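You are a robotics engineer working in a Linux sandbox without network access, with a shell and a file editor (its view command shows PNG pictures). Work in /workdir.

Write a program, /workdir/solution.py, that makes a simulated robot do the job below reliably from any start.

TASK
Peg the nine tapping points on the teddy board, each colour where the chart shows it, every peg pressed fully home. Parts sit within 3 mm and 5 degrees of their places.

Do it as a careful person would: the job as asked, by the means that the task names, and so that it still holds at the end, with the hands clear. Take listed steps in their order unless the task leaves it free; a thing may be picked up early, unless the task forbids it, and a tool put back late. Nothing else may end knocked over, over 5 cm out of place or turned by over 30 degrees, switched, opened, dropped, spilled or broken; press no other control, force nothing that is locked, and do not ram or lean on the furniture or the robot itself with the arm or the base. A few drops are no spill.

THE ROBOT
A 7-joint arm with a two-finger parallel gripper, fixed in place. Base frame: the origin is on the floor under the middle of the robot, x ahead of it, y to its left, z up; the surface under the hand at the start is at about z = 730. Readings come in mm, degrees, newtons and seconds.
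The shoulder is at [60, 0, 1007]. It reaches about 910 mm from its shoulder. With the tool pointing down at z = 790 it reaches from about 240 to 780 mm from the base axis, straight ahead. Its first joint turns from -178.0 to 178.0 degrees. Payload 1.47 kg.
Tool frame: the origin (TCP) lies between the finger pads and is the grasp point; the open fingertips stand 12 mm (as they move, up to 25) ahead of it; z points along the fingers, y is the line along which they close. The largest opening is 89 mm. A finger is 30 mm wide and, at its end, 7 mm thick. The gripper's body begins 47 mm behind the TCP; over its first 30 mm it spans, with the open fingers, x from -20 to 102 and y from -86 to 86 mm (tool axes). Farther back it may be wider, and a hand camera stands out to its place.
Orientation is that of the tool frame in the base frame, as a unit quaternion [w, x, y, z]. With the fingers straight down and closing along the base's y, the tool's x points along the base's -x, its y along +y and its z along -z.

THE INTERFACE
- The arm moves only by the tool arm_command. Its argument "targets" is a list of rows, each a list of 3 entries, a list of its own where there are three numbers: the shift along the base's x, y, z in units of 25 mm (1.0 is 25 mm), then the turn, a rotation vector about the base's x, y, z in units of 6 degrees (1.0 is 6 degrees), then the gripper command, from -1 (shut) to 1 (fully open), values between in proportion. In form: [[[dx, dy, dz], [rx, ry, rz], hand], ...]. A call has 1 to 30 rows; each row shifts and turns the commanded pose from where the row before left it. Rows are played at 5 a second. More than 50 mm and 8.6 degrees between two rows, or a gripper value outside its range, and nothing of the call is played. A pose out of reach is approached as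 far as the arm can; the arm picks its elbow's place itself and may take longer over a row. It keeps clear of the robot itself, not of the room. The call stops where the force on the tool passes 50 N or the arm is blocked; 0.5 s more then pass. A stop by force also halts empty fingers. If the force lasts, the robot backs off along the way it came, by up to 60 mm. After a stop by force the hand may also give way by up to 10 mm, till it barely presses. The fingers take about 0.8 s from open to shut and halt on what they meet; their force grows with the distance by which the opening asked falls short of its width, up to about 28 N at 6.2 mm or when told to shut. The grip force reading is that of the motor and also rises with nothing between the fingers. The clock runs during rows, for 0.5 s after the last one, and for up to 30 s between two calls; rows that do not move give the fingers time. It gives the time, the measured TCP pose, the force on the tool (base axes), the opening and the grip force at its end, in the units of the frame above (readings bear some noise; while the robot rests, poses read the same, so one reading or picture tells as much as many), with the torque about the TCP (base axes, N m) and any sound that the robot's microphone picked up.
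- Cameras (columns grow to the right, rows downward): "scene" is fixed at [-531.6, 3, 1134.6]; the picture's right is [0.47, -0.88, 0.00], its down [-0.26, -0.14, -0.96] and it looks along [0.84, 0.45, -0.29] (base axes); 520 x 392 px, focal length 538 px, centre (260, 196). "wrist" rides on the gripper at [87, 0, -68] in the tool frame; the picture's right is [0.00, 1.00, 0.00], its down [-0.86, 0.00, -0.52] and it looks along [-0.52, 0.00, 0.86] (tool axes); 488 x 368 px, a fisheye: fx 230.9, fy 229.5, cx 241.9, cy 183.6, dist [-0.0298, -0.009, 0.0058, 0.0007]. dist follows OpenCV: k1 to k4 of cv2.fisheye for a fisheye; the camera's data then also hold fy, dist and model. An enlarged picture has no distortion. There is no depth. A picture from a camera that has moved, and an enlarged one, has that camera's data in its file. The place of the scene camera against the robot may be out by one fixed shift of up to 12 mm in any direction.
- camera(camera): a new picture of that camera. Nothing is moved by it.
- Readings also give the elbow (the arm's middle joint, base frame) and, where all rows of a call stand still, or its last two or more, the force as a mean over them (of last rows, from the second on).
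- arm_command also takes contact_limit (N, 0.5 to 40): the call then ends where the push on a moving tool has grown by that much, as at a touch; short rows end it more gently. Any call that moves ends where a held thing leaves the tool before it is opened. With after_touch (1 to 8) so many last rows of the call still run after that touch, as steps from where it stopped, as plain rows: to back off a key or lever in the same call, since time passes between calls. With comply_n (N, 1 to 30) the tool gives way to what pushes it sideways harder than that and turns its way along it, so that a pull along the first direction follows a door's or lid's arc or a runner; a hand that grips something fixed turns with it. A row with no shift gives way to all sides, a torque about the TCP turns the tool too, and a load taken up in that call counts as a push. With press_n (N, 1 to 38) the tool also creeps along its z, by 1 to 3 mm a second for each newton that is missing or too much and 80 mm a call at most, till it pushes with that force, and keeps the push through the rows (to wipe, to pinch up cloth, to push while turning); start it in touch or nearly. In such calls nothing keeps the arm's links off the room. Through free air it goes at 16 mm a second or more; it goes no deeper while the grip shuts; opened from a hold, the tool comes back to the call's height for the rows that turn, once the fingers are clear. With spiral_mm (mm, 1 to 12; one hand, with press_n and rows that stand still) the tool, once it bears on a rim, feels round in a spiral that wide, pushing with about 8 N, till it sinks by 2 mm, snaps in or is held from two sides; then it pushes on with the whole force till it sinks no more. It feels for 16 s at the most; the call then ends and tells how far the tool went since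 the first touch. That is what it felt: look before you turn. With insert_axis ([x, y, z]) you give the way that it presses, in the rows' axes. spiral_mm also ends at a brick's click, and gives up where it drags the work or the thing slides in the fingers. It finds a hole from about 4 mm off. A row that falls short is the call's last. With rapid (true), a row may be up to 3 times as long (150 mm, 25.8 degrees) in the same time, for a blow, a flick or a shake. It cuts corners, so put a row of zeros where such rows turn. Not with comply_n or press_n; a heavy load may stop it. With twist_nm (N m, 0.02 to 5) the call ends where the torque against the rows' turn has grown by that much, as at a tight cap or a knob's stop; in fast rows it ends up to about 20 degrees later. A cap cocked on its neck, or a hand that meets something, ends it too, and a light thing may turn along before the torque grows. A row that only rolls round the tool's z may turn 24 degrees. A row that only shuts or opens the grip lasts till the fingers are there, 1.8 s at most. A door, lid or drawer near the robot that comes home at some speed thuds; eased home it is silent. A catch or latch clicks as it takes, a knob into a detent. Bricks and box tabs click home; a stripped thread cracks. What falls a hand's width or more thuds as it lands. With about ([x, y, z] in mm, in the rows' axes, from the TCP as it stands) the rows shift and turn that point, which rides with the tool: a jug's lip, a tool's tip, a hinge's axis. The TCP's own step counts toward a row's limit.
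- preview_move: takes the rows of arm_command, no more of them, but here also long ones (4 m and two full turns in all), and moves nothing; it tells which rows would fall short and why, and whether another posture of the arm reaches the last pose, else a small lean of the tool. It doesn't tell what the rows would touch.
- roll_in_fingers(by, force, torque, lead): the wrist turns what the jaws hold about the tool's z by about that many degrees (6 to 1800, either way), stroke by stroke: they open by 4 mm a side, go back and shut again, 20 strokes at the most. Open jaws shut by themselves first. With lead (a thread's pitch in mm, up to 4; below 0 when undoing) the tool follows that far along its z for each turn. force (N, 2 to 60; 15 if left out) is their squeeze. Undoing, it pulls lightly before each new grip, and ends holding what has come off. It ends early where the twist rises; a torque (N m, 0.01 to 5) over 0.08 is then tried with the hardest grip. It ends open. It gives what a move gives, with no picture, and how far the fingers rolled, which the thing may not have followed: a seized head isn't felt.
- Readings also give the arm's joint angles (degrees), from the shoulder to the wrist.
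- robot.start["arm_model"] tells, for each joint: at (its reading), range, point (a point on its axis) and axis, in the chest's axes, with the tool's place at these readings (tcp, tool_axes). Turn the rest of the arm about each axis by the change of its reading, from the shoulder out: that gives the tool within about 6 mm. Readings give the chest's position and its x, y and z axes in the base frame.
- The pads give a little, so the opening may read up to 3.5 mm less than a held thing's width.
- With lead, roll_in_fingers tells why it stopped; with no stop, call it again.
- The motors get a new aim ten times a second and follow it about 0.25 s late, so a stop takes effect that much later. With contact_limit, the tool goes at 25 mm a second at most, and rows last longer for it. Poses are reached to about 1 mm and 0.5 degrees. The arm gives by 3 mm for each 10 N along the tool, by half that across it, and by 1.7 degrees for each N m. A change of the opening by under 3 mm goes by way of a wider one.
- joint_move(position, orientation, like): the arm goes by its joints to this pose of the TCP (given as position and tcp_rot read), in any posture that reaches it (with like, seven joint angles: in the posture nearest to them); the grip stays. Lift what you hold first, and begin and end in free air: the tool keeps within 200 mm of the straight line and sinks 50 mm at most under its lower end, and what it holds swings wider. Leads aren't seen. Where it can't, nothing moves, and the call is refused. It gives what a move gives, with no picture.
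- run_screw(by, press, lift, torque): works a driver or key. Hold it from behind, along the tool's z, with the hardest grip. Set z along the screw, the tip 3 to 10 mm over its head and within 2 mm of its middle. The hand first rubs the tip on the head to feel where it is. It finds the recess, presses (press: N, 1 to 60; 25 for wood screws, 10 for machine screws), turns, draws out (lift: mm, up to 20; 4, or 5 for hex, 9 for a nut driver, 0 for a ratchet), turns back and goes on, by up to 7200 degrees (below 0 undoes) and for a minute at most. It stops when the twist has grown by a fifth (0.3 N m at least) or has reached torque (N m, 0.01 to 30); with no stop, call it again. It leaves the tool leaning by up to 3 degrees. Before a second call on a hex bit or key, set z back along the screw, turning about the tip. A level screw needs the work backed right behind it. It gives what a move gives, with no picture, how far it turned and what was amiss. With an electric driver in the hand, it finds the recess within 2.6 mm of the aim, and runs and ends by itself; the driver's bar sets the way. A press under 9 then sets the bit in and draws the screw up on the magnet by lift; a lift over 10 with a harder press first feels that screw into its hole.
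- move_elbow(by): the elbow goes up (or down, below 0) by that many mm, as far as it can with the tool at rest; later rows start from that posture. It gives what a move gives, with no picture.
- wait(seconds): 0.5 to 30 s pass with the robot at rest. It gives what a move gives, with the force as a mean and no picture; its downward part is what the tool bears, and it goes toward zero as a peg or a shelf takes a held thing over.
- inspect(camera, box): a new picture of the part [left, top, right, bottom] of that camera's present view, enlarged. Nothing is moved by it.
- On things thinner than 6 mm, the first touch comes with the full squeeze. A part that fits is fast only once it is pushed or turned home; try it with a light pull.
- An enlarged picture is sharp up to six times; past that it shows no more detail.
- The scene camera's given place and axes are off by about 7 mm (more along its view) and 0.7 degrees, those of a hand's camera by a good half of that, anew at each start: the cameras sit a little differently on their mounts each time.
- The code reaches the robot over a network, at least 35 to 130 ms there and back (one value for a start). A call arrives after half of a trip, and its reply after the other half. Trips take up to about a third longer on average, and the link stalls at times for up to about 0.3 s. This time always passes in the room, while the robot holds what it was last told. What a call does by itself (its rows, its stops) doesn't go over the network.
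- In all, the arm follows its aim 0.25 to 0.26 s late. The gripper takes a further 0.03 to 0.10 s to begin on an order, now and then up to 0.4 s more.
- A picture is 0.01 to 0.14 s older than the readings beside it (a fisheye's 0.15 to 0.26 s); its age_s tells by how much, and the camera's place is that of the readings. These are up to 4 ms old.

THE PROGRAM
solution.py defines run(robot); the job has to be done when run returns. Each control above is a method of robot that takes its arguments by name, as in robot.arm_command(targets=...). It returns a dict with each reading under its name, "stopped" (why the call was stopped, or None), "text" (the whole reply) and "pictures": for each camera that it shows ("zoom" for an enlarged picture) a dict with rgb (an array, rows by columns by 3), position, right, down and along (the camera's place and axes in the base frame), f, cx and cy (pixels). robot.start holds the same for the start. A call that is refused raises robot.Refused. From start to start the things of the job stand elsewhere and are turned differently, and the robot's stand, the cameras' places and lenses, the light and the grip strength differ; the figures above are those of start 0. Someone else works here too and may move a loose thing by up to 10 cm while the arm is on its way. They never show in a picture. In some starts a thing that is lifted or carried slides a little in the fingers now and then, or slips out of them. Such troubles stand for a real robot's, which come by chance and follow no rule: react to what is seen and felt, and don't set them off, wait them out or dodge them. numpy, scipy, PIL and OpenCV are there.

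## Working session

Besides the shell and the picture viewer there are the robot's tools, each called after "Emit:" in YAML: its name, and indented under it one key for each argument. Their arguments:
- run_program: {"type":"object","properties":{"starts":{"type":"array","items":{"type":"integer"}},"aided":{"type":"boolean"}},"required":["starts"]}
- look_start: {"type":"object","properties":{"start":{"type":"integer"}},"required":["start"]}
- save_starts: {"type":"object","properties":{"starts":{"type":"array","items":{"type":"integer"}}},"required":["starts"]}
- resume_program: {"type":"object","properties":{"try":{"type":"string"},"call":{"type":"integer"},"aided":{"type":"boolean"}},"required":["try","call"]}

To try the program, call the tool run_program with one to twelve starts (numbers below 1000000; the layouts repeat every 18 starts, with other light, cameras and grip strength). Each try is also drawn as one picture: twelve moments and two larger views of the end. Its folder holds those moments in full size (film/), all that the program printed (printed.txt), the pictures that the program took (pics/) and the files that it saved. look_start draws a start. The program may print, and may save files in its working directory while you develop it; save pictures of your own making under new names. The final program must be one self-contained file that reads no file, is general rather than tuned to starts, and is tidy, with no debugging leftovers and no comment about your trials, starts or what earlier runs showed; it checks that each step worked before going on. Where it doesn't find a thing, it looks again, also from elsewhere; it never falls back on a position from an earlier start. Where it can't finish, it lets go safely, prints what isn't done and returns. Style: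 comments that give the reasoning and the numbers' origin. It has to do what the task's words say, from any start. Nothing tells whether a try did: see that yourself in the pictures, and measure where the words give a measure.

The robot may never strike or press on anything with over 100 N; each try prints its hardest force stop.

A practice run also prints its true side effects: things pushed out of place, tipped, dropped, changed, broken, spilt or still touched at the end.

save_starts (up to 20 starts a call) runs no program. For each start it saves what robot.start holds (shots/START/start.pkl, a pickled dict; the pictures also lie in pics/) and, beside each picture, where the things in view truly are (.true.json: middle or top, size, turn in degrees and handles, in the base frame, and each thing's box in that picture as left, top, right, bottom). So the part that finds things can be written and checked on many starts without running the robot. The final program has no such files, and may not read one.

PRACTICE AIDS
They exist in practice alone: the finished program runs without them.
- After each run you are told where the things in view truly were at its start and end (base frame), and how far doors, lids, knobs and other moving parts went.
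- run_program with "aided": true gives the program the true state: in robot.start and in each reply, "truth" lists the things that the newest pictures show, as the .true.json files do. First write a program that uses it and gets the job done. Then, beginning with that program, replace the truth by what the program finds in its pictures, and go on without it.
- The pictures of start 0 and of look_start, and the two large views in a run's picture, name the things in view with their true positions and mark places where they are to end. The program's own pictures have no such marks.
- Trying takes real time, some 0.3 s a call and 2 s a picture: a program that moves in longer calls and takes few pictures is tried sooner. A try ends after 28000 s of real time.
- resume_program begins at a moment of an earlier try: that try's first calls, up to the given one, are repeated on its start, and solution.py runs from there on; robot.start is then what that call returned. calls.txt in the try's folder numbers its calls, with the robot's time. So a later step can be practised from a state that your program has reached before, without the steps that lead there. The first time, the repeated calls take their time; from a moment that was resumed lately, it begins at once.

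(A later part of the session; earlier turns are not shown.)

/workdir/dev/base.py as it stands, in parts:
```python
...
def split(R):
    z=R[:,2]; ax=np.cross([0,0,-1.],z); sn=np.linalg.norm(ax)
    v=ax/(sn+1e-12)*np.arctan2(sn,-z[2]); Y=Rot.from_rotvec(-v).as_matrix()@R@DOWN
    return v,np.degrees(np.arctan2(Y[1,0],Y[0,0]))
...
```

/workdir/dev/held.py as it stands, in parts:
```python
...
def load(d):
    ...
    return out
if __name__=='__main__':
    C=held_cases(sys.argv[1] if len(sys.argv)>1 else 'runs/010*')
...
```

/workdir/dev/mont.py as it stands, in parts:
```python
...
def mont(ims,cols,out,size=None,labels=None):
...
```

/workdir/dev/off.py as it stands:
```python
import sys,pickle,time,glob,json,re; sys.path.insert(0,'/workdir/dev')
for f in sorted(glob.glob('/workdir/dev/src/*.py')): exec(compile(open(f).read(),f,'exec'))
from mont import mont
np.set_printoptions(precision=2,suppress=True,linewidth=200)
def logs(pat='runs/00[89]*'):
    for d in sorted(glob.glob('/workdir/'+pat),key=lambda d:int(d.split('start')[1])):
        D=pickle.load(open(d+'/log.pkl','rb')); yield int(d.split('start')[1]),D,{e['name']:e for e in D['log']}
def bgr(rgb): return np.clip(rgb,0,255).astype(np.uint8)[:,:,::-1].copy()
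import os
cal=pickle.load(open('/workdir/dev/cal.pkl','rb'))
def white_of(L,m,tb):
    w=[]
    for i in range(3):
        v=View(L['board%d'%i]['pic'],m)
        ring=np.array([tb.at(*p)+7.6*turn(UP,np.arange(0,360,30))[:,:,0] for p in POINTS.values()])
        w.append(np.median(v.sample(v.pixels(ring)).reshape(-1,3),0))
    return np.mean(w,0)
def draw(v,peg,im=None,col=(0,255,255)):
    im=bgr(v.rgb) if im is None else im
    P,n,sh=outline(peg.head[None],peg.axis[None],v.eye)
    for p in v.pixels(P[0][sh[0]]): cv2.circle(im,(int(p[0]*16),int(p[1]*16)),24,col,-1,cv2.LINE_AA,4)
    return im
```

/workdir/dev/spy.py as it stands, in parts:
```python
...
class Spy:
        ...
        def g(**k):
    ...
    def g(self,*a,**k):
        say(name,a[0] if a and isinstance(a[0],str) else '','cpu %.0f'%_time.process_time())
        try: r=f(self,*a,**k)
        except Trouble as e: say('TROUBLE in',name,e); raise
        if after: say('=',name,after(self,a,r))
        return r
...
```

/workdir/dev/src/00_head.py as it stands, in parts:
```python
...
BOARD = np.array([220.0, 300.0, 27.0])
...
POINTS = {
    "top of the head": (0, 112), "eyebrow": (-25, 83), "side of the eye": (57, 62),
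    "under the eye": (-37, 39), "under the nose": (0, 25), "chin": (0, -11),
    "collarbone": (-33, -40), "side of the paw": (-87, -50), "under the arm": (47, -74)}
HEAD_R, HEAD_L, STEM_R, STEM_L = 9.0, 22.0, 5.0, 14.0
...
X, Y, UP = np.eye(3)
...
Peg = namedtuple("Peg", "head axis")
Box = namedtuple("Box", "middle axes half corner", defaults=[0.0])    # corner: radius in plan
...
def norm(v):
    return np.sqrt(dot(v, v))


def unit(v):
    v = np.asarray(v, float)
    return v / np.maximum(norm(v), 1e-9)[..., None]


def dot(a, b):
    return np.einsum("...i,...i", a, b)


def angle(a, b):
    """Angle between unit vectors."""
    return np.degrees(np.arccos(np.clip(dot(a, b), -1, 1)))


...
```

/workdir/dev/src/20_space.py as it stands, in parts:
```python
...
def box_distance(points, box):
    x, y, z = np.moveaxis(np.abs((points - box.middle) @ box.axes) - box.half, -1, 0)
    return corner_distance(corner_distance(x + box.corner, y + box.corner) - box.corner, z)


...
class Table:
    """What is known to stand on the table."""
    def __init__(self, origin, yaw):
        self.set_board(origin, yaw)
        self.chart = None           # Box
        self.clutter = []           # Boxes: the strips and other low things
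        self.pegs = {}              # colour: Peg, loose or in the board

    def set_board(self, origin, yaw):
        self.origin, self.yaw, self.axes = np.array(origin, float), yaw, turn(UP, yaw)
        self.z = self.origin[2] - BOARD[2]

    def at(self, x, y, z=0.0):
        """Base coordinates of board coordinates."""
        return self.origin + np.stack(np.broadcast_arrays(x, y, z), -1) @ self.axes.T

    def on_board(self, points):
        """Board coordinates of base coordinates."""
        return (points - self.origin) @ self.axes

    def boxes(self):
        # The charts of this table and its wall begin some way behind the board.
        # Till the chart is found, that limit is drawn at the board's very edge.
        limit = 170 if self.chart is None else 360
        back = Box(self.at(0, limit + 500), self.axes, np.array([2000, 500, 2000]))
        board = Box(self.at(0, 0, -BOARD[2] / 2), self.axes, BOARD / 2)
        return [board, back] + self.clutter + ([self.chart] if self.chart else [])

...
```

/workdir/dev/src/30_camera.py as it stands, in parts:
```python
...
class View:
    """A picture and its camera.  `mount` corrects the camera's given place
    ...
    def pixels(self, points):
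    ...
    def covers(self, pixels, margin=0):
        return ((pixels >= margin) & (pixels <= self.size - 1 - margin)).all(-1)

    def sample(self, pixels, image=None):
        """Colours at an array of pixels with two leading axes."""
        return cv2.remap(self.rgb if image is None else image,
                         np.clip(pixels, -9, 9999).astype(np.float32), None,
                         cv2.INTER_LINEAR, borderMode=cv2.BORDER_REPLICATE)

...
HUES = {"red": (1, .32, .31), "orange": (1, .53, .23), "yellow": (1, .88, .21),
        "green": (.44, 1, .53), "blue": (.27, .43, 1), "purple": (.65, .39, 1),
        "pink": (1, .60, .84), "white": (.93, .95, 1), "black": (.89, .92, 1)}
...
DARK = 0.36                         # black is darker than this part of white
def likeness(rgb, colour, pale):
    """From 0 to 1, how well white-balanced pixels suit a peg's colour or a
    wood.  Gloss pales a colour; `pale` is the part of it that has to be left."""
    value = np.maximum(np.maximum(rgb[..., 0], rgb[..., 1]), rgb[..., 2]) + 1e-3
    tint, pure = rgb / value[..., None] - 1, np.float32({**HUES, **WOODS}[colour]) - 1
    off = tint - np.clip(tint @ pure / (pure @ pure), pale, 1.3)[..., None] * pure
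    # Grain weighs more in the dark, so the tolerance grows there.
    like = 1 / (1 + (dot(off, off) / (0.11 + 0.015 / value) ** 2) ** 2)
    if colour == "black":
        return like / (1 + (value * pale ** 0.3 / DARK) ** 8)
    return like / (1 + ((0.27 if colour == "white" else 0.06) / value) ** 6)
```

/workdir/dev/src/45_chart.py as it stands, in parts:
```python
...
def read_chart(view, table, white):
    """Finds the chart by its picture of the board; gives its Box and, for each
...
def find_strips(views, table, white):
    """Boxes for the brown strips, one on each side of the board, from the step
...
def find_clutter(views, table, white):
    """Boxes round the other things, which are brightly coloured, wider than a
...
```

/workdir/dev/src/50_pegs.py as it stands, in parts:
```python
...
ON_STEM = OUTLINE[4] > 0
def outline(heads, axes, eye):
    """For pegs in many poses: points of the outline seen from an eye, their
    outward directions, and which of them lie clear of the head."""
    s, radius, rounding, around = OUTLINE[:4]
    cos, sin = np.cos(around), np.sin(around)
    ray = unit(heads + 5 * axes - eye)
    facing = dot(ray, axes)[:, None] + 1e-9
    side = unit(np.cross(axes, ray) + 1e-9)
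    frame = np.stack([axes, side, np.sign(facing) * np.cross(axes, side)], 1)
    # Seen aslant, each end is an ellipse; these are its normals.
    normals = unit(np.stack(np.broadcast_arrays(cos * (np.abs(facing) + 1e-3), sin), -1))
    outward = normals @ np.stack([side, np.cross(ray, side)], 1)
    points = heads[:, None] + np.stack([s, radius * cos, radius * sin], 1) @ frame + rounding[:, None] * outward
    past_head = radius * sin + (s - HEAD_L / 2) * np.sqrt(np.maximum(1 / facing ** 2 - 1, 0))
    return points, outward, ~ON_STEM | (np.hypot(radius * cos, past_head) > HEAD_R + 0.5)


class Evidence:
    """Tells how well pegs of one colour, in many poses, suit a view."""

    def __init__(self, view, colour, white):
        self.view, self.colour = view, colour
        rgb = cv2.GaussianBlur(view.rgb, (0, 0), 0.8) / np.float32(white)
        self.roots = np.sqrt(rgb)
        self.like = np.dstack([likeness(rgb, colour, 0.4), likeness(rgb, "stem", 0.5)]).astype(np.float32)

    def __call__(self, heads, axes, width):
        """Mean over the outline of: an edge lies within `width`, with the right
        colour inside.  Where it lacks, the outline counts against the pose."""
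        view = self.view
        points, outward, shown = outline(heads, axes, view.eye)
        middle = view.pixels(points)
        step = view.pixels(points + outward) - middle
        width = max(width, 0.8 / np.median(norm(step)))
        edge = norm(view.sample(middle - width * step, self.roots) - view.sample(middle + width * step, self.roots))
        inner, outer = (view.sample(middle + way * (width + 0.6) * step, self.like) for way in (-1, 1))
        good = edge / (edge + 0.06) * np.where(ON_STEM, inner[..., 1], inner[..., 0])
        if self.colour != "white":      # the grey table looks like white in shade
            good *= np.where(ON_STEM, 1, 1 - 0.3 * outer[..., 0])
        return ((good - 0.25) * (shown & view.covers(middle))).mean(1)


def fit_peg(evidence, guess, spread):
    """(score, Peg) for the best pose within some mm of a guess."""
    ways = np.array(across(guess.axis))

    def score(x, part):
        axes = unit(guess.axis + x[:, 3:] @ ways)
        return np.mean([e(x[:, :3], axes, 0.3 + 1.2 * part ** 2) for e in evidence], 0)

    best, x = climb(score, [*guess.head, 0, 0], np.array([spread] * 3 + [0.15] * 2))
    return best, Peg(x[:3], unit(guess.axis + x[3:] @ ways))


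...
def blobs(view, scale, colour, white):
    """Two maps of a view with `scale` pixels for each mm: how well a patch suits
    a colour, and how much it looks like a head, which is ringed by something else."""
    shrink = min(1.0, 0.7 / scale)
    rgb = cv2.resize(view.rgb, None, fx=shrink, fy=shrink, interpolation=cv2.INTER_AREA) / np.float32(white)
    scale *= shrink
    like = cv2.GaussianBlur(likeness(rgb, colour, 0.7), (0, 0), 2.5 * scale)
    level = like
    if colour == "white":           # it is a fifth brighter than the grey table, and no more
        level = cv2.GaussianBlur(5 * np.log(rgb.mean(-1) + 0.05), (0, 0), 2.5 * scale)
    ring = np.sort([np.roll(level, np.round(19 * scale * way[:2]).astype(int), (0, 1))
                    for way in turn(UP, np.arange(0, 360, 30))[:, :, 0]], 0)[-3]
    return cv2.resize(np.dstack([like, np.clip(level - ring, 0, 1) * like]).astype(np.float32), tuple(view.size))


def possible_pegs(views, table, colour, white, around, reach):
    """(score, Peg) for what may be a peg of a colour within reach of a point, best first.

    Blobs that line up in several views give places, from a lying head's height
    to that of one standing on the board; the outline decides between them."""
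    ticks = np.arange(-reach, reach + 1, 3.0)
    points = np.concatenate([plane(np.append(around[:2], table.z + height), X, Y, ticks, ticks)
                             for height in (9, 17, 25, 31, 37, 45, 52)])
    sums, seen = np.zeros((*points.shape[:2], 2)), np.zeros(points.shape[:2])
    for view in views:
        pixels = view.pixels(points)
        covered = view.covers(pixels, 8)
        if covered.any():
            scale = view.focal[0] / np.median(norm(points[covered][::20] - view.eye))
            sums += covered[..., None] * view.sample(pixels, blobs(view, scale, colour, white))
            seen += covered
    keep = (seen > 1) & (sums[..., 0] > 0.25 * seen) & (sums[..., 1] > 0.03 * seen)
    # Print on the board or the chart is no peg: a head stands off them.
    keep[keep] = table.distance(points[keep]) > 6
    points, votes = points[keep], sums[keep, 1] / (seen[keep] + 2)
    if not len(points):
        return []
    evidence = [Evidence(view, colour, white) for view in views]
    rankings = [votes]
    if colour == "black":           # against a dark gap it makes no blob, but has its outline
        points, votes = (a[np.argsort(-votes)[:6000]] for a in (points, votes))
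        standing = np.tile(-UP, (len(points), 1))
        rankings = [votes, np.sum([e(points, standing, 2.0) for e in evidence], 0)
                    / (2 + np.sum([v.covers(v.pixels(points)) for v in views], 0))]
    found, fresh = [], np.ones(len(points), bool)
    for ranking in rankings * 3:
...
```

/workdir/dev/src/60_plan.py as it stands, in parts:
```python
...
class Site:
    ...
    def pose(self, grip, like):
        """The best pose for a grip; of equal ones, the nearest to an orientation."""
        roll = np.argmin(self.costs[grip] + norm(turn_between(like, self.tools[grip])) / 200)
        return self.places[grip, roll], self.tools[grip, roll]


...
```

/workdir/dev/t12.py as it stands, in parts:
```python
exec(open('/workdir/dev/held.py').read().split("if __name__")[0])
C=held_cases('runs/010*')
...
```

```bash
cd /workdir; cp -r dev/src dev/src_v1; python3 - <<'E'
import re
p='/workdir/dev/src/50_pegs.py'; s=open(p).read()
a=s.index('class Evidence:'); b=s.index('def fit_peg(')
s=s[:a]+'''class Evidence:
    """Tells how well pegs of one colour, in many poses, suit a view.  With no
    colour it goes by edges alone: in the hand's shade, colours mislead."""

    def __init__(self, view, colour, table):
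        self.view, self.colour, self.board = view, colour, table.board
        rgb = cv2.GaussianBlur(view.rgb, (0, 0), 0.8) / np.float32(table.white)
        self.roots = np.sqrt(rgb)
        if colour:
            self.like = np.dstack([likeness(rgb, colour, 0.4), likeness(rgb, "stem", 0.5)]).astype(np.float32)

    def __call__(self, heads, axes, width):
        """Mean over the outline of: an edge lies within `width`, with the right
        colour inside.  Where it lacks, the outline counts against the pose."""
        view = self.view
        points, outward, shown = outline(heads, axes, view.eye)
        middle = view.pixels(points)
        step = view.pixels(points + outward) - middle
        width = max(width, 0.8 / np.median(norm(step)))
        edge = norm(view.sample(middle - width * step, self.roots) - view.sample(middle + width * step, self.roots))
        if not self.colour:
            return ((edge / (edge + 0.03) - 0.35) * shown).mean(1)
        inner, outer = (view.sample(middle + way * (width + 0.6) * step, self.like) for way in (-1, 1))
        good = edge / (edge + 0.06) * np.where(ON_STEM, inner[..., 1], inner[..., 0])
        if self.colour != "white":      # the grey table looks like white in shade
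            good *= np.where(ON_STEM, 1, 1 - 0.3 * outer[..., 0])
        shown[:, ON_STEM] &= box_distance(points[:, ON_STEM], self.board) > 0      # else it is in a hole
        return ((good - 0.25) * (shown & view.covers(middle))).mean(1)


'''+s[b:]
s=s.replace("def possible_pegs(views, table, colour, white, around, reach):","def possible_pegs(views, table, colour, around, reach):")
s=s.replace("blobs(view, scale, colour, white))\n            seen","blobs(view, scale, colour, table.white))\n            seen")
s=s.replace("[Evidence(view, colour, white) for view in views]","[Evidence(view, colour, table) for view in views]")
open(p,'w').write(s)
p='/workdir/dev/src/20_space.py'; s=open(p).read()
s=s.replace("""        self.chart = None           # Box
""","""        self.white = None           # the colour of the board's rings in the hand camera
        self.chart = None           # Box
""")
s=s.replace("""        self.z = self.origin[2] - BOARD[2]
""","""        self.z = self.origin[2] - BOARD[2]
        self.board = Box(self.at(0, 0, -BOARD[2] / 2), self.axes, BOARD / 2)
""")
s=s.replace("""        board = Box(self.at(0, 0, -BOARD[2] / 2), self.axes, BOARD / 2)
        return [board, back]""","""        return [self.board, back]""")
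open(p,'w').write(s)
E
cat dev/src/45_chart.py
```

```text
def ring_white(views, table):
    """The colour that white has in this light, from the board's rings."""
    rings = table.at(*np.array(list(POINTS.values())).T)[:, None] + 7.6 * turn(UP, np.arange(0, 360, 30))[:, :, 0]
    return np.median([view.sample(view.pixels(rings)) for view in views], (0, 1, 2))


def read_chart(view, table, white):
    """Finds the chart by its picture of the board; gives its Box and, for each
    colour, the name of the point that has a dot of it."""
    def panel(poses):
        axes = turn(UP, table.yaw + poses[:, 2]) @ turn(X, -CHART_LEAN)
        return table.at(poses[:, 0], poses[:, 1], -BOARD[2]), axes

    def printed(poses, x, y):
        # The picture has 0.92 of the board's size and lies on the sheet's left half.
        foot, axes = panel(poses)
        return foot[:, None] + np.stack([0.92 * x - 99, 0 * x, 0.92 * y + 157.5], 1) @ np.swapaxes(axes, 1, 2)

    spots = np.array(list(POINTS.values()), float)
    x, y = grid(np.arange(-116, 117, 8), np.arange(-156, 157, 8))
    bare = np.hypot(x[:, None] - spots[:, 0], y[:, None] - spots[:, 1]).min(1) > 17
    x, y = x[bare], y[bare]
    template = unit((bear(x, y) - bear(x, y).mean(0)).ravel())
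    picture = tones(cv2.GaussianBlur(view.rgb, (0, 0), 2))

    def score(poses, _=None):
        shown = view.sample(view.pixels(printed(poses, x, y)), picture)
        return unit((shown - shown.mean(1, keepdims=True)).reshape(len(poses), -1)) @ template

    poses = np.stack(grid(range(-160, 241, 16), range(170, 341, 14), (-14, 0, 14)), 1)
    start = poses[np.argmax(np.concatenate([score(part) for part in np.array_split(poses, 8)]))]
    match, pose = climb(score, start, np.array([10, 10, 6]), rounds=12, count=80)
    x, y = grid((-4, 0, 4), (-4, 0, 4))
    pixels = view.pixels(np.concatenate([printed(pose[None], a + x, b + y) for a, b in spots]))
    if match < 0.8 or not view.covers(pixels).all():
        raise Trouble("the chart was not seen")
    # The sheet leans out of the light, so its brightest dots set the level.
    dots = np.median(view.sample(pixels), 1) / white
    dots /= np.sort(dots.max(1))[-2]
    like = np.array([likeness(dots, colour, 0.8) for colour in HUES])
    colours, places = linear_sum_assignment(-np.log(like + 1e-6))
    if like[colours, places].min() < 0.05:
        raise Trouble("the chart's colours were not made out")
    foot, axes = panel(pose[None])
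    return (Box(foot[0] + axes[0] @ (CHART * [0, 0.5, 0.5]), axes[0], CHART / 2),
            {list(HUES)[c]: list(POINTS)[p] for c, p in zip(colours, places)})


def find_strips(views, table, white):
    """Boxes for the brown strips, one on each side of the board, from the step
    between brown and grey along their outlines."""
    browns = [likeness(cv2.GaussianBlur(view.rgb, (0, 0), 1) / np.float32(white), "strip", 0.6).astype(np.float32)
              for view in views]
    outward = np.repeat([X, -X, Y, -Y], (9, 9, 3, 3), 0)
    lengthwise = np.concatenate([np.linspace(-0.9, 0.9, n) for n in (9, 9, 3, 3)])
    rim = (outward + lengthwise[:, None] * np.cross(UP, outward)) * STRIP / 2

    def score(poses, part):
        axes = np.swapaxes(turn(UP, table.yaw + poses[:, 2]), 1, 2)
        feet, ways = table.at(poses[:, :1], poses[:, 1:2], -BOARD[2]) + rim @ axes, outward @ axes
        steps = seen = 0
        for view, brown in zip(views, browns):
            # A side that faces the eye ends at its foot, any other at its top.
            edge = feet + (dot(ways, view.eye - feet) < 0)[..., None] * STRIP[2] * UP
            inner, outer = (view.pixels(edge + way * (1.2 + 8 * part) * ways) for way in (-1, 1))
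            covered = view.covers(inner) & view.covers(outer)
            steps += covered * (view.sample(inner, brown) - view.sample(outer, brown))
            seen += covered
        return (steps / np.maximum(seen, 1)).mean(1)

    strips = []
    for side in (-1, 1):
        poses = np.stack(grid(side * np.arange(135, 270, 10), range(-120, 141, 16), range(-24, 25, 8)), 1)
        match, pose = climb(score, poses[np.argmax(score(poses, 1))], np.array([5, 9, 4]))
        if match > 0.2:
            strips.append(Box(table.at(*pose[:2], STRIP[2] / 2 - BOARD[2]), turn(UP, table.yaw + pose[2]), STRIP / 2))
    return strips


def find_clutter(views, table, white):
    """Boxes round the other things, which are brightly coloured, wider than a
    peg and no higher than a strip: where every view shows colour at that height."""
    step, ticks = 2.0, np.arange(-440, 441, 2.0)
    points = plane(table.at(0, 0, STRIP[2] - BOARD[2] - 4), X, Y, ticks, ticks)
    coloured, seen = np.zeros((2, *points.shape[:2]))
    for view in views:
        pixels = view.pixels(points)
        rgb = view.sample(pixels) / white
        coloured += view.covers(pixels) & (rgb.min(-1) + 0.03 < 0.72 * rgb.max(-1))
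        seen += view.covers(pixels)
    mask = ((coloured > 0.7 * seen) & (table.distance(points) > 10)).astype(np.uint8)
    for action, size in ((cv2.MORPH_OPEN, 2), (cv2.MORPH_CLOSE, 5)):    # specks go, lettering fills
        mask = cv2.morphologyEx(mask, action, np.ones((size, size), np.uint8))
    boxes = []
    for contour in cv2.findContours(mask, cv2.RETR_EXTERNAL, cv2.CHAIN_APPROX_SIMPLE)[0]:
        middle, size, yaw = cv2.minAreaRect(contour)
        size, area = step * np.array(size), step ** 2 * cv2.contourArea(contour)
        if 36 < size.min() < 100 and area > 0.6 * size.prod():
            # What the corners lack tells their radius.  Rims are duller: 3 mm more.
            corner = min(np.sqrt(max(size.prod() - area, 0) / (4 - np.pi)), size.min() / 2)
            place = np.append(points[0, 0, :2] + step * np.array(middle), table.z + STRIP[2] / 2)
            boxes.append(Box(place, turn(UP, yaw), np.append(size / 2 + 3, STRIP[2] / 2), corner + 3))
    return boxes
```

```bash
cd /workdir; python3 - <<'E'
p='/workdir/dev/src/45_chart.py'; s=open(p).read()
s=s.replace("def read_chart(view, table, white):","def read_chart(view, table):").replace("view.sample(pixels), 1) / white","view.sample(pixels), 1) / table.white")
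s=s.replace("def find_strips(views, table, white):","def find_strips(views, table):").replace("""    browns = [likeness(cv2.GaussianBlur(view.rgb, (0, 0), 1) / np.float32(white), "strip", 0.6).astype(np.float32)
              for view in views]""","""    browns = [np.float32(likeness(cv2.GaussianBlur(view.rgb, (0, 0), 1) / table.white, "strip", 0.6))
              for view in views]""")
s=s.replace("def find_clutter(views, table, white):","def find_clutter(views, table):").replace("view.sample(pixels) / white","view.sample(pixels) / table.white")
open(p,'w').write(s)
E
cat >> dev/held.py <<'E'
def table_of(D):
    t=D['table']; tb=Table(t['origin'],t['yaw']); tb.white=D['white']; tb.chart=t['chart'] and Box(*t['chart']); tb.clutter=[Box(*c) for c in t['clutter']]; return tb
E
python3 - <<'E'
s=open('/workdir/dev/held.py').read()
a=s.index("if __name__"); b=s.index("def table_of")
open('/workdir/dev/held.py','w').write(s[:a]+s[b:]+s[a:b])
E
cat > dev/t15.py <<'E'
exec(open('/workdir/dev/held.py').read().split("if __name__")[0])
for d in sorted(glob.glob('/workdir/runs/010*')):
    D=load(d); L=D['L']; tb=table_of(D); k=0
    for i,l in enumerate(L):
        if l.startswith('check_board'):
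            ns=[int(re.match(r'   #(\d+)',x)[1]) for x in L[i:i+8] if 'inspect' in x][:2]
            V=[View(D['P'][n]['pic'],D['mount']) for n in ns]; T={**D['P'][ns[0]]['T'],**D['P'][ns[1]]['T']}
            print(d[-10:],ns,'board',T['teddy board']['centre'],tb.origin); k+=1
            if k>3: break
            for c in HUES:
                t=T.get(c+' peg')
                if not t: continue
                loc=tb.on_board(np.array(t['centre'])); name=min(POINTS,key=lambda n:norm(loc[:2]-POINTS[n]))
                seat=Peg(tb.at(*POINTS[name],11),-UP)
                s,p=fit_peg([Evidence(v,c,tb) for v in V],seat,1.5)
                o=max((fit_peg([Evidence(v,c2,tb) for v in V],seat,1.5)[0],c2) for c2 in HUES if c2!=c)
                print('  ',c,'true',(np.array(t['centre'])+7*UP-seat.head).round(1),t['tilt'],'fit %.2f'%s,(p.head-seat.head).round(1),int(angle(p.axis,-UP)),'other %.2f %s'%o)
E
export OMP_NUM_THREADS=1; python3 dev/t15.py
```

```text
010_start4 [361, 363] board [460.0, 250.0, 743.0] [459.8  250.9  756.84]
   red true [ 0.2 -0.9  0.2] 0 fit 0.16 [ 0.2 -0.3  1.2] 3 other -0.01 orange
   orange true [ 0.2 -0.9  0.2] 0 fit 0.15 [0.1 0.  1.4] 3 other -0.06 red
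   yellow true [ 0.2 -0.9  0.2] 0 fit 0.25 [-0.1  0.3  2.5] 2 other -0.06 orange
   green true [ 0.2 -0.9  0.2] 0 fit 0.16 [ 0.4  0.2 -0.6] 1 other -0.03 yellow
   blue true [ 0.2 -0.9  0.2] 1 fit 0.30 [0.  0.2 2.1] 1 other 0.01 purple
   purple true [ 0.2 -0.9  1.2] 1 fit 0.23 [ 0.1 -0.1  2.9] 1 other 0.04 pink
   pink true [ 0.2 -0.9  0.2] 1 fit 0.22 [-0.5  0.4  1.5] 2 other 0.01 red
   white true [ 0.2 -0.9  0.2] 0 fit 0.31 [0.1 0.1 2. ] 3 other 0.07 pink
   black true [ 0.2 -0.9  0.2] 0 fit 0.08 [ 0.4 -1.7 -1.1] 20 other 0.13 orange
010_start4 [823, 825] board [460.0, 250.0, 743.0] [459.8  250.9  756.84]
   red true [ 0.2 -0.9  0.2] 0 fit 0.20 [-0.4  0.4  0.3] 7 other 0.01 orange
   orange true [ 0.2 -0.9  0.2] 0 fit 0.17 [0.1 0.2 1.3] 2 other -0.04 red
   yellow true [ 0.2 -0.9  0.2] 0 fit 0.25 [-0.2  0.2  2.2] 2 other -0.07 orange
   green true [ 0.2 -0.9  0.2] 0 fit 0.14 [-0.1  0.1 -0.2] 2 other -0.03 yellow
   blue true [ 0.2 -0.9  0.2] 0 fit 0.30 [0.  0.2 1.4] 0 other 0.00 purple
   purple true [ 0.2 -0.9  0.2] 1 fit 0.22 [0.5 0.2 0.8] 1 other 0.03 pink
   pink true [ 0.2 -0.9  0.2] 0 fit 0.24 [ 1.1 -0.   1. ] 12 other 0.03 red
   white true [ 0.2 -0.9  0.2] 0 fit 0.29 [0.7 0.2 1.2] 4 other 0.09 pink
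   black true [ 0.2 -0.9  0.2] 1 fit 0.15 [-0.1 -0.2 -1.7] 7 other 0.15 pink
010_start4 [1011, 1013] board [451.0, 247.0, 743.0] [459.8  250.9  756.84]
   red true [-7.8 -3.9  0.2] 0 fit 0.03 [-3.3  1.6  0.7] 21 other 0.01 orange
   orange true [-8.8 -4.9  0.2] 0 fit 0.13 [-6.7 -4.1 -1.2] 18 other -0.03 red
   yellow true [-7.8 -4.9  0.2] 0 fit 0.22 [-8.  -3.7  0.2] 5 other -0.08 orange
   green true [-8.8 -4.9  0.2] 0 fit 0.15 [-8.7 -3.6 -0. ] 3 other -0.06 orange
   blue true [-7.8 -4.9  0.2] 0 fit 0.24 [-7.8 -3.8  0.9] 5 other -0.07 pink
   purple true [-8.8 -3.9  0.2] 0 fit 0.19 [-8.  -3.9 -0.3] 7 other -0.01 red
   pink true [-8.8 -3.9  0.2] 0 fit 0.20 [-8.6 -3.6  0.8] 3 other 0.01 red
   white true [-7.8 -3.9  0.2] 0 fit 0.27 [-7.8 -3.4  2. ] 2 other 0.08 pink
   black true [-27.8   3.1   5.2] 90 fit -0.10 [-6.   1.8  1.1] 24 other 0.08 white
010_start4 [1244, 1246] board [464.0, 249.0, 743.0] [459.8  250.9  756.84]
010_start9 [371, 373] board [350.0, 460.0, 743.0] [350.09 459.53 756.76]
   red true [-0.1  0.5  0.2] 0 fit 0.19 [-0.1  0.1  0.3] 4 other 0.01 orange
   orange true [-0.1  0.5  0.2] 0 fit 0.18 [-0.3 -0.1  0.6] 2 other -0.02 red
   yellow true [-0.1  0.5  0.2] 0 fit 0.27 [-0.2 -0.7  0.8] 7 other -0.06 orange
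   green true [-0.1  0.5  0.2] 0 fit 0.18 [ 0.4 -0.  -0.6] 3 other -0.04 yellow
   blue true [-0.1  0.5  0.2] 0 fit 0.31 [0.2 0.1 0.6] 1 other -0.00 purple
   purple true [-0.1  0.5  0.2] 0 fit 0.25 [-0.2  0.1  0.3] 1 other 0.03 pink
   pink true [ 0.9 -0.5  4.2] 79 fit 0.21 [-2.5 -5.7  1.4] 9 other -0.02 red
   white true [-0.1  0.5  0.2] 1 fit 0.33 [-0.1 -0.1  0.1] 2 other 0.09 pink
   black true [-0.1  0.5  0.2] 0 fit 0.13 [ 1.2 -0.1 -1.6] 17 other 0.15 pink
010_start9 [672, 674] board [350.0, 458.0, 743.0] [350.09 459.53 756.76]
   red true [-0.1 -1.5  0.2] 1 fit 0.21 [-0.4 -1.4  1. ] 3 other 0.01 orange
   orange true [-0.1 -1.5  0.2] 0 fit 0.18 [-0.5 -2.3  1.1] 2 other -0.04 red
   yellow true [-0.1 -1.5  0.2] 0 fit 0.28 [-0.4 -3.   1.5] 7 other -0.05 orange
   green true [-0.1 -2.5  0.2] 0 fit 0.18 [-0.1 -2.3 -0.1] 3 other -0.04 yellow
   blue true [-0.1 -1.5  0.2] 0 fit 0.32 [-0.3 -2.   1.3] 0 other -0.00 purple
   purple true [-0.1 -1.5  0.2] 0 fit 0.25 [-0.7 -2.   0.8] 0 other 0.02 pink
   pink true [ 0.9 -0.5  5.2] 90 fit 0.17 [-1.4 -3.3 -2.9] 3 other -0.00 red
   white true [-0.1 -1.5  0.2] 0 fit 0.33 [-0.7 -2.   0.8] 0 other 0.08 pink
   black true [-0.1 -1.5  0.2] 2 fit 0.13 [ 0.9 -1.4 -1.5] 17 other 0.14 orange
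010_start9 [779, 781] board [349.0, 457.0, 743.0] [350.09 459.53 756.76]
   red true [-2.1 -1.5  0.2] 1 fit 0.21 [-1.9 -2.4  0.8] 2 other 0.00 orange
   orange true [-0.1 -2.5  0.2] 0 fit 0.17 [-0.3 -3.3  0.7] 2 other -0.03 red
   yellow true [-0.1 -2.5  0.2] 0 fit 0.27 [-0.6 -3.1  0.9] 1 other -0.04 orange
   green true [-0.1 -3.5  0.2] 0 fit 0.17 [-0.7 -3.8 -0.3] 3 other -0.02 orange
   blue true [-1.1 -2.5  0.2] 0 fit 0.32 [-0.9 -3.1  0.9] 2 other 0.01 purple
   purple true [-1.1 -2.5  0.2] 0 fit 0.24 [-1.2 -3.4  1.4] 1 other 0.01 pink
   pink true [-1.1 -2.5  7.2] 1 fit 0.19 [-2.3 -2.2  2.9] 2 other 0.07 red
   white true [-2.1 -2.5  0.2] 0 fit 0.31 [-1.6 -3.2  0.7] 3 other 0.09 pink
   black true [-2.1 -2.5  0.2] 1 fit 0.18 [-2.6 -3.1 -0.3] 0 other 0.17 pink
010_start9 [1083, 1085] board [347.0, 453.0, 743.0] [350.09 459.53 756.76]
```

```bash
cd /workdir; cat > dev/t16.py <<'E'
exec(open('/workdir/dev/held.py').read().split("if __name__")[0])
ims=[]
for d,ns in (('4',(361,363,823,825)),('9',(371,373,672,674))):
    D=load('/workdir/runs/010_start'+d); tb=table_of(D)
    for n in ns:
        v=View(D['P'][n]['pic'],D['mount']); seat=Peg(tb.at(47,-74,11),-UP)
        c=v.pixels(seat.head).astype(int); im=draw(v,seat,col=(0,255,0)) if 0 else bgr(v.rgb)
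        lk=likeness(cv2.GaussianBlur(v.rgb,(0,0),.8)/tb.white,'black',.4)
        f=lambda a:cv2.resize(cv2.getRectSubPix(a,(70,70),(float(c[0]),float(c[1]))),(280,280),interpolation=cv2.INTER_CUBIC)
        ims.append(np.vstack([f(im),f(bgr(np.dstack([lk*255]*3)))]))
mont(ims,4,'/workdir/dev/t.png')
E
python3 dev/t16.py
```

```text
(no output)
```

View /workdir/dev/t.png

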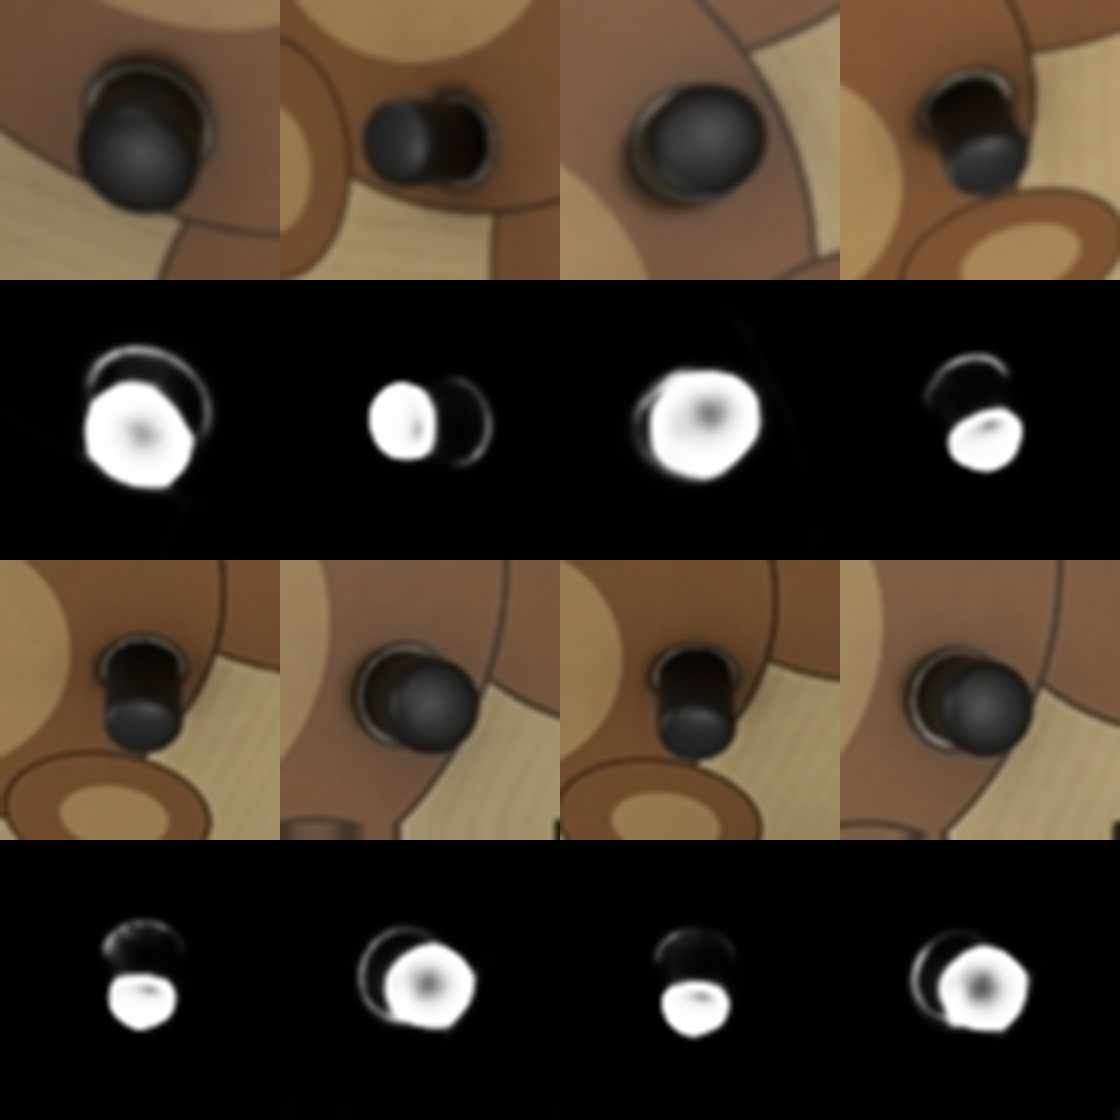

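```bash
cd /workdir; python3 - <<'E'
p='/workdir/dev/src/30_camera.py'; s=open(p).read()
a=s.index("    # Grain weighs more in the dark")
s=s[:a]+'''    # Grain weighs more in the dark, and black mirrors the colour of what is near it.
    slack = 0.07 + 0.05 / value if colour == "black" else 0.11 + 0.015 / value
    like = 1 / (1 + (dot(off, off) / slack ** 2) ** 2)
    if colour == "black":
        return like / (1 + (value * pale ** 0.3 / DARK) ** 8)
    return like / (1 + ((0.27 if colour == "white" else 0.09) / value) ** 6)


'''
open(p,'w').write(s)
E
cat > dev/t17.py <<'E'
exec(open('/workdir/dev/held.py').read().split("if __name__")[0])
# every close locate of the logged runs, replayed; lists the bad ones
import collections
pat=sys.argv[1]; S=collections.defaultdict(list); bad=[]
for d in sorted(glob.glob('/workdir/'+pat)):
    D=load(d); L=D['L']; tb=table_of(D); seen=collections.Counter()
    for i,l in enumerate(L):
        m=re.match(r"  ~ possible_pegs \('(\w+)'",l)
        if not m or not('inspect' in L[i-1] and 'inspect' in L[i-3] and 'inspect' not in L[i-5] or L[i-5].startswith('  ~')): continue
        try: ns=[int(re.match(r'   #(\d+)',x)[1]) for x in (L[i-3],L[i-1])]; V=[View(D['P'][n]['pic'],D['mount']) for n in ns]
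        except Exception: continue
        c=m[1]; T={**D['P'][ns[0]]['T'],**D['P'][ns[1]]['T']}; t=T.get(c+' peg')
        if not t: continue
        p=np.array(t['centre'],float)
        if not all(v.covers(v.pixels(p),100) and norm(v.eye-p)<200 for v in V): continue
        on=(abs(tb.on_board(p)[:2])<BOARD[:2]/2).all(); key=(c,on,t['tilt']>30,int(p[2]//3)); seen[key]+=1
        if seen[key]>2: continue
        f=possible_pegs(V,tb,c,p+[2,2,5],36)
        if f: s,g=f[0]; e=norm(g.head+7*g.axis-p); dt=angle(g.axis,-UP)-t['tilt']
        else: s,e,dt=0,99,0
        S[c,on].append(s)
        if s<0.17 or e>2.2 or abs(dt)>5: bad.append((d[-8:],ns[0],c,'on' if on else 'off',p[2],t['tilt'],round(s,2),round(e,1),round(dt)))
for k,v in sorted(S.items()): print(k,np.sort(v).round(2))
for b in bad: print(*b)
E
export OMP_NUM_THREADS=1; python3 dev/t17.py 'runs/010*'
```

```text
('black', np.False_) [0.27 0.32]
('black', np.True_) [0.18 0.18 0.18 0.19 0.19 0.2  0.21 0.23 0.24 0.25 0.28]
('blue', np.False_) [0.31 0.34]
('blue', np.True_) [0.33 0.33 0.34 0.34 0.35]
('green', np.False_) [0.27 0.31]
('green', np.True_) [0.15 0.15 0.15 0.16 0.16 0.17 0.18 0.24 0.24 0.26]
('orange', np.False_) [0.33 0.35]
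('orange', np.True_) [0.   0.   0.21 0.23]
('pink', np.False_) [0.17 0.19 0.23]
('pink', np.True_) [0.18 0.22 0.22 0.25 0.26 0.38]
('purple', np.False_) [0.28 0.34 0.35]
('purple', np.True_) [0.2  0.2  0.21 0.22 0.23 0.24]
('red', np.False_) [0.34 0.34]
('red', np.True_) [0.24 0.24 0.27 0.27 0.28 0.29 0.3 ]
('white', np.False_) [0.22 0.23]
('white', np.True_) [0.25 0.27 0.28 0.29 0.31 0.31]
('yellow', np.False_) [0.32 0.33]
('yellow', np.True_) [0.29 0.29 0.29 0.29 0.3  0.3  0.31 0.36 0.39]
0_start4 313 green on 775.0 0 0.16 5.0 20
0_start4 343 green on 767.0 6 0.18 3.1 9
0_start4 365 orange on 761.0 0 0 99 0
0_start4 446 pink on 761.0 1 0.25 2.6 7
0_start4 470 black on 761.0 0 0.19 4.1 22
0_start4 478 black on 761.0 0 0.18 5.4 26
0_start4 985 black on 775.0 0 0.2 4.2 18
0_start4 1015 yellow on 761.0 0 0.3 2.4 5
0_start4 1056 white on 761.0 0 0.29 4.0 17
0_start4 1097 purple on 761.0 0 0.21 11.3 170
0_start4 1113 pink on 761.0 0 0.22 2.4 6
0_start4 1154 green on 761.0 0 0.17 1.5 7
0_start4 1355 green on 761.0 0 0.15 2.1 4
0_start9 328 red on 766.0 90 0.3 1.7 -9
0_start9 417 black on 761.0 0 0.19 3.0 20
0_start9 425 black on 761.0 0 0.18 4.1 23
0_start9 498 pink on 775.0 0 0.22 10.4 179
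0_start9 528 pink on 767.0 5 0.18 11.1 163
0_start9 577 black on 766.0 90 0.23 1.8 -11
0_start9 605 black on 767.0 4 0.18 4.8 14
0_start9 613 black on 767.0 4 0.21 4.8 16
0_start9 799 green on 761.0 0 0.16 4.3 20
0_start9 823 purple on 761.0 0 0.24 1.7 5
0_start9 846 white on 761.0 0 0.27 1.6 5
0_start9 1087 green on 761.0 0 0.15 5.2 21
0_start9 1103 purple on 761.0 0 0.2 4.2 18
0_start9 1132 orange on 761.0 1 0 99 0
0_start9 1284 green on 766.0 90 0.24 1.6 -11
0_start9 1312 green on 766.0 1 0.15 2.3 7
0_start9 1554 purple on 767.0 3 0.22 2.1 7
0_start9 1574 green on 765.0 80 0.26 1.8 -12
```

```bash
cd /workdir; cat > dev/t18.py <<'E'
exec(open('/workdir/dev/held.py').read().split("if __name__")[0])
ims=[];lab=[]
for d,ns in (('4',((313,'green'),(365,'orange'),(478,'black'),(1056,'white'),(1097,'purple'))),('9',((498,'pink'),(328,'red'),(1087,'green'),(1284,'green')))):
    D=load('/workdir/runs/010_start'+d); tb=table_of(D)
    for n,c in ns:
        V=[View(D['P'][k]['pic'],D['mount']) for k in (n,n+2)]; p=np.array(D['P'][n]['T'][c+' peg']['centre'],float)
        f=possible_pegs(V,tb,c,p+[2,2,5],36)
        print(n,c,[round(angle(unit(v.eye-p),UP)) for v in V],round(angle(unit(V[0].eye-p),unit(V[1].eye-p))))
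        for v in V:
            im=draw(v,f[0][1]) if f else bgr(v.rgb); q=v.pixels(p+5*UP)
            ims.append(cv2.resize(cv2.getRectSubPix(im,(210,210),(float(q[0]),float(q[1]))),(315,315),interpolation=cv2.INTER_CUBIC)); lab.append(n)
mont(ims,6,'/workdir/dev/t.png',labels=lab)
E
python3 dev/t18.py
```

```text
313 green [19, 23] 42
365 orange [24, 21] 45
478 black [25, 26] 50
1056 white [17, 26] 43
1097 purple [25, 26] 50
498 pink [20, 23] 42
328 red [26, 20] 45
1087 green [22, 22] 40
1284 green [23, 25] 46
```

View /workdir/dev/t.png

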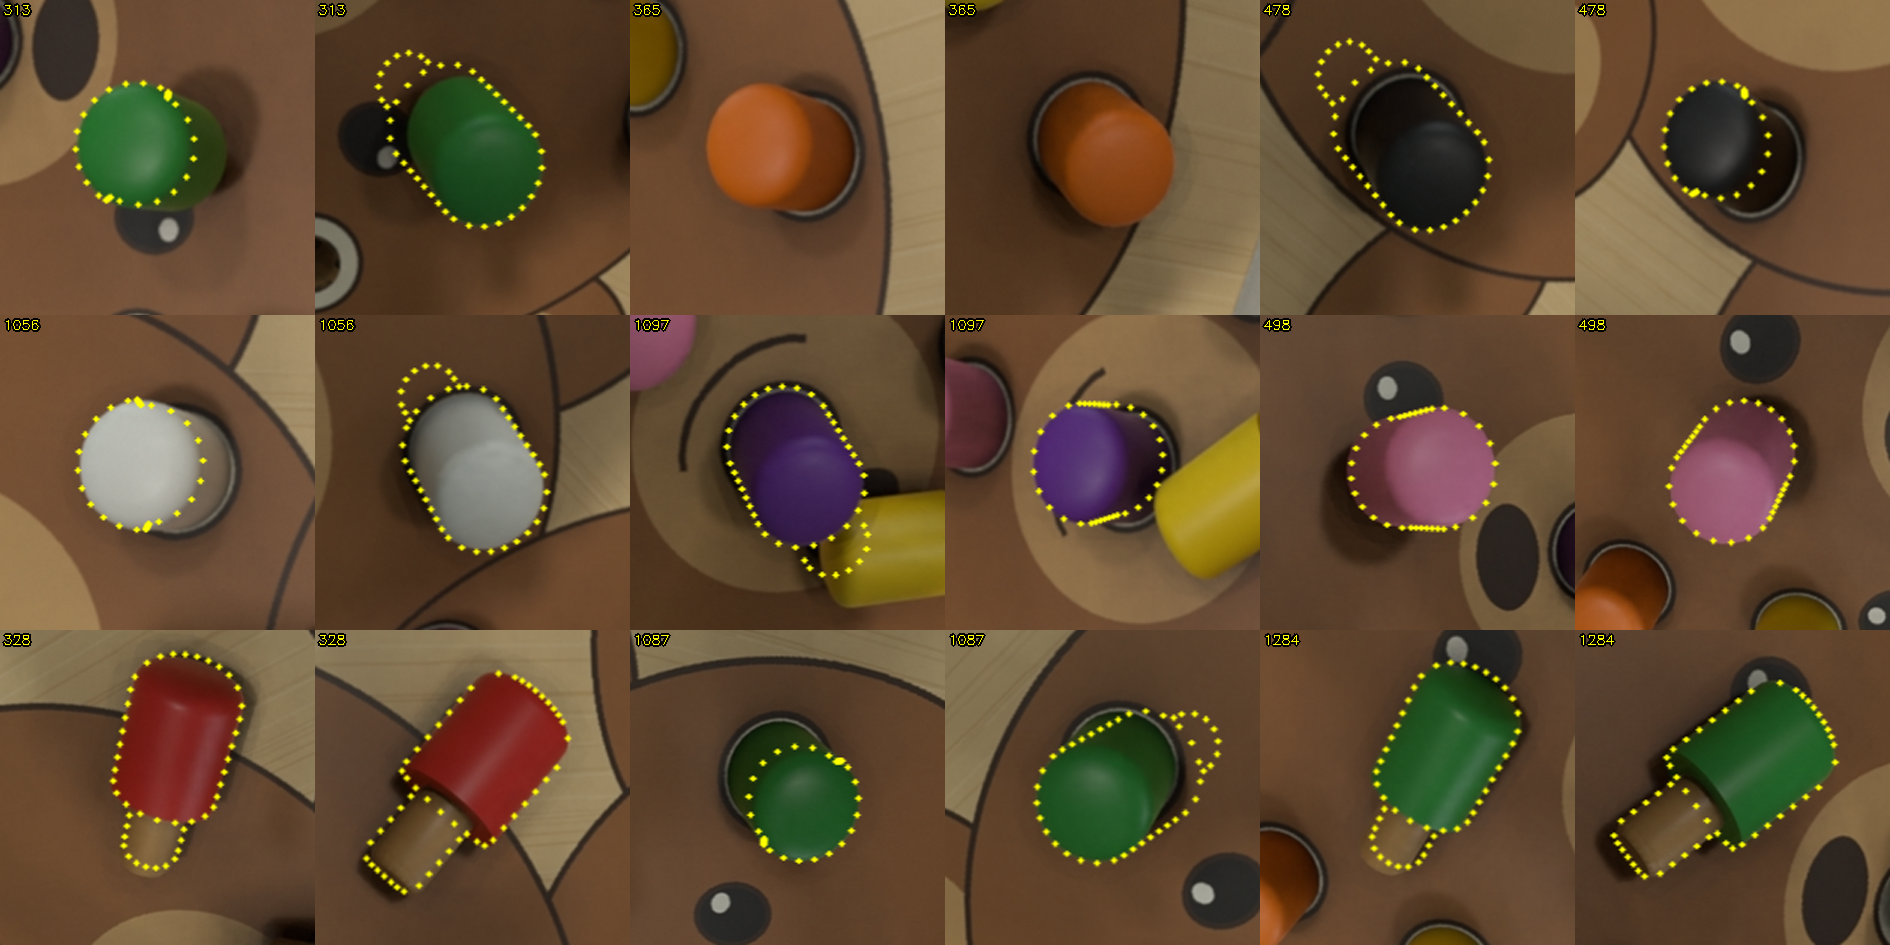

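```bash
cd /workdir; python3 - <<'E'
p='/workdir/dev/src/50_pegs.py'; s=open(p).read()
s=s.replace("outward directions, and which of them lie clear of the head.","outward directions, and which of them the head doesn't hide.")
s=s.replace("~ON_STEM | (np.hypot(radius * cos, past_head) > HEAD_R + 0.5)","~ON_STEM | (facing < 0) | (np.hypot(radius * cos, past_head) > HEAD_R + 0.5)")
s=s.replace('''    """(score, Peg) for the best pose within some mm of a guess."""''','''    """(score, Peg) for the best pose within some mm of a guess.  Pegs mostly
    stand or lie flat, so any other tilt needs clear evidence."""''')
s=s.replace('''        return np.mean([e(x[:, :3], axes, 0.3 + 1.2 * part ** 2) for e in evidence], 0)
''','''        askew = np.abs((angle(axes, UP) + 45) % 90 - 45)
        return (np.mean([e(x[:, :3], axes, 0.3 + 1.2 * part ** 2) for e in evidence], 0)
                - ASKEW * askew / (askew + 6))
''')
s=s.replace('''def fit_peg(''','''ASKEW=0.05
def fit_peg(''')
s=s.replace('''        level = cv2.GaussianBlur(5 * np.log(rgb.mean(-1) + 0.05), (0, 0), 2.5 * scale)
''','''        level = cv2.GaussianBlur(5 * np.log(rgb.mean(-1) + 0.05), (0, 0), 2.5 * scale)
    if colour == "orange":          # it has the hue of the bear's fur, but twice as much of it
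        level = cv2.GaussianBlur(2 * np.log(np.abs(rgb[..., 0] - rgb[..., 2]) + 0.05), (0, 0), 2.5 * scale)
''')
open(p,'w').write(s)
E
cat dev/t5.py dev/t7.py; export OMP_NUM_THREADS=1; python3 dev/t17.py 'runs/010*'
```

```text
exec(open('/workdir/dev/off.py').read())
rng=np.random.default_rng(1); res=[]; bad=[]; t0=time.time()
for s,D,L in logs():
    m,o,y=cal[s]; tb=Table(o,y); W=white_of(L,m,tb)
    for c in HUES:
        if c+' peg1' not in L or c+' peg0' not in L: continue
        es=[L[c+' peg%d'%j] for j in (0,1)]; t=es[1]['truth'][c+' peg']
        if es[0]['truth'][c+' peg']['centre']!=t['centre']: continue
        ev=[Evidence(View(e['pic'],m),c,W) for e in es]
        g=np.array(t['centre'])+[0,0,7 if t['tilt']<60 else 0]+rng.normal(size=3)*1.5
        sc,peg=search_peg(ev,g,6 if t['tilt']<10 else 9)
        err=peg.head+7*peg.axis-t['centre']; ta=angle(peg.axis,-UP)-t['tilt']
        res.append((c,sc,*err,ta))
        if norm(err)>2.2 or abs(ta)>4:
            print(s,c,round(sc,2),err,round(ta,1),t['tilt']); bad+=[draw(e.view,peg) for e in ev]
print(time.time()-t0,len(res))
for c in HUES:
    a=np.array([r[1:] for r in res if r[0]==c]); print(c,'score',np.percentile(a[:,0],[0,50]),'rms',np.sqrt((a[:,1:]**2).mean(0)),'mean',a[:,1:].mean(0))
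mont([b[94:394,94:394] for b in bad[:12]],4,'dev/t.png',450)
exec(open('/workdir/dev/off.py').read())
t0=time.time(); R={c:[] for c in HUES}
for s,D,L in logs():
    m,o,y=cal[s]; tb=Table(o,y); W=white_of(L,m,tb)
    views=[View(e['pic'],m) for n,e in L.items() if re.fullmatch(r'(board\d|survey\d\d)',n)]
    T=L['survey31']['truth']; a,b=pickle.load(open('dev/maps.pkl','rb'))[s]; tb.chart=Box(*a); tb.clutter=[Box(*c) for c in b]
    for c in HUES:
        DBG=[]; ps=possible_pegs(views,tb,c,W,tb.at(20,0),380)
        t=T[c+' peg']; err=[round(float(norm(p.head+7*p.axis-t['centre'])),1) for p in ps]
        if not err or err[0]>4 or c=='black': print(s,c,err,sorted([round(float(d[0]),2) for d in DBG])[::-1],flush=True)
print(time.time()-t0)
('black', np.False_) [0.27 0.32]
('black', np.True_) [0.14 0.14 0.15 0.15 0.15 0.16 0.18 0.25 0.26 0.27 0.29]
('blue', np.False_) [0.3  0.34]
('blue', np.True_) [0.33 0.33 0.34 0.34 0.35]
('green', np.False_) [0.27 0.31]
('green', np.True_) [0.13 0.14 0.14 0.15 0.15 0.15 0.16 0.22 0.24 0.28]
('orange', np.False_) [0.33 0.35]
('orange', np.True_) [0.21 0.21 0.22 0.23]
('pink', np.False_) [0.17 0.19 0.23]
('pink', np.True_) [0.17 0.21 0.21 0.25 0.27 0.35]
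('purple', np.False_) [0.28 0.34 0.35]
('purple', np.True_) [0.2  0.2  0.2  0.21 0.23 0.23]
('red', np.False_) [0.33 0.34]
('red', np.True_) [0.24 0.24 0.27 0.27 0.28 0.29 0.33]
('white', np.False_) [0.22 0.22]
('white', np.True_) [0.25 0.26 0.27 0.28 0.28 0.29]
('yellow', np.False_) [0.32 0.33]
('yellow', np.True_) [0.29 0.29 0.29 0.29 0.3  0.3  0.3  0.37 0.39]
0_start4 313 green on 775.0 0 0.13 2.3 8
0_start4 343 green on 767.0 6 0.15 2.6 6
0_start4 470 black on 761.0 0 0.15 3.7 20
0_start4 478 black on 761.0 0 0.14 5.0 24
0_start4 985 black on 775.0 0 0.16 3.3 14
0_start4 1056 white on 761.0 0 0.28 2.6 10
0_start4 1097 purple on 761.0 0 0.2 2.0 8
0_start4 1154 green on 761.0 0 0.15 1.4 0
0_start4 1355 green on 761.0 0 0.15 1.4 0
0_start9 417 black on 761.0 0 0.14 3.3 21
0_start9 425 black on 761.0 0 0.15 2.1 13
0_start9 528 pink on 767.0 5 0.17 1.3 -4
0_start9 605 black on 767.0 4 0.15 2.9 4
0_start9 613 black on 767.0 4 0.18 4.7 15
0_start9 799 green on 761.0 0 0.16 1.1 4
0_start9 1087 green on 761.0 0 0.14 1.2 9
0_start9 1103 purple on 761.0 0 0.21 2.2 8
0_start9 1312 green on 766.0 1 0.14 1.1 -1
```

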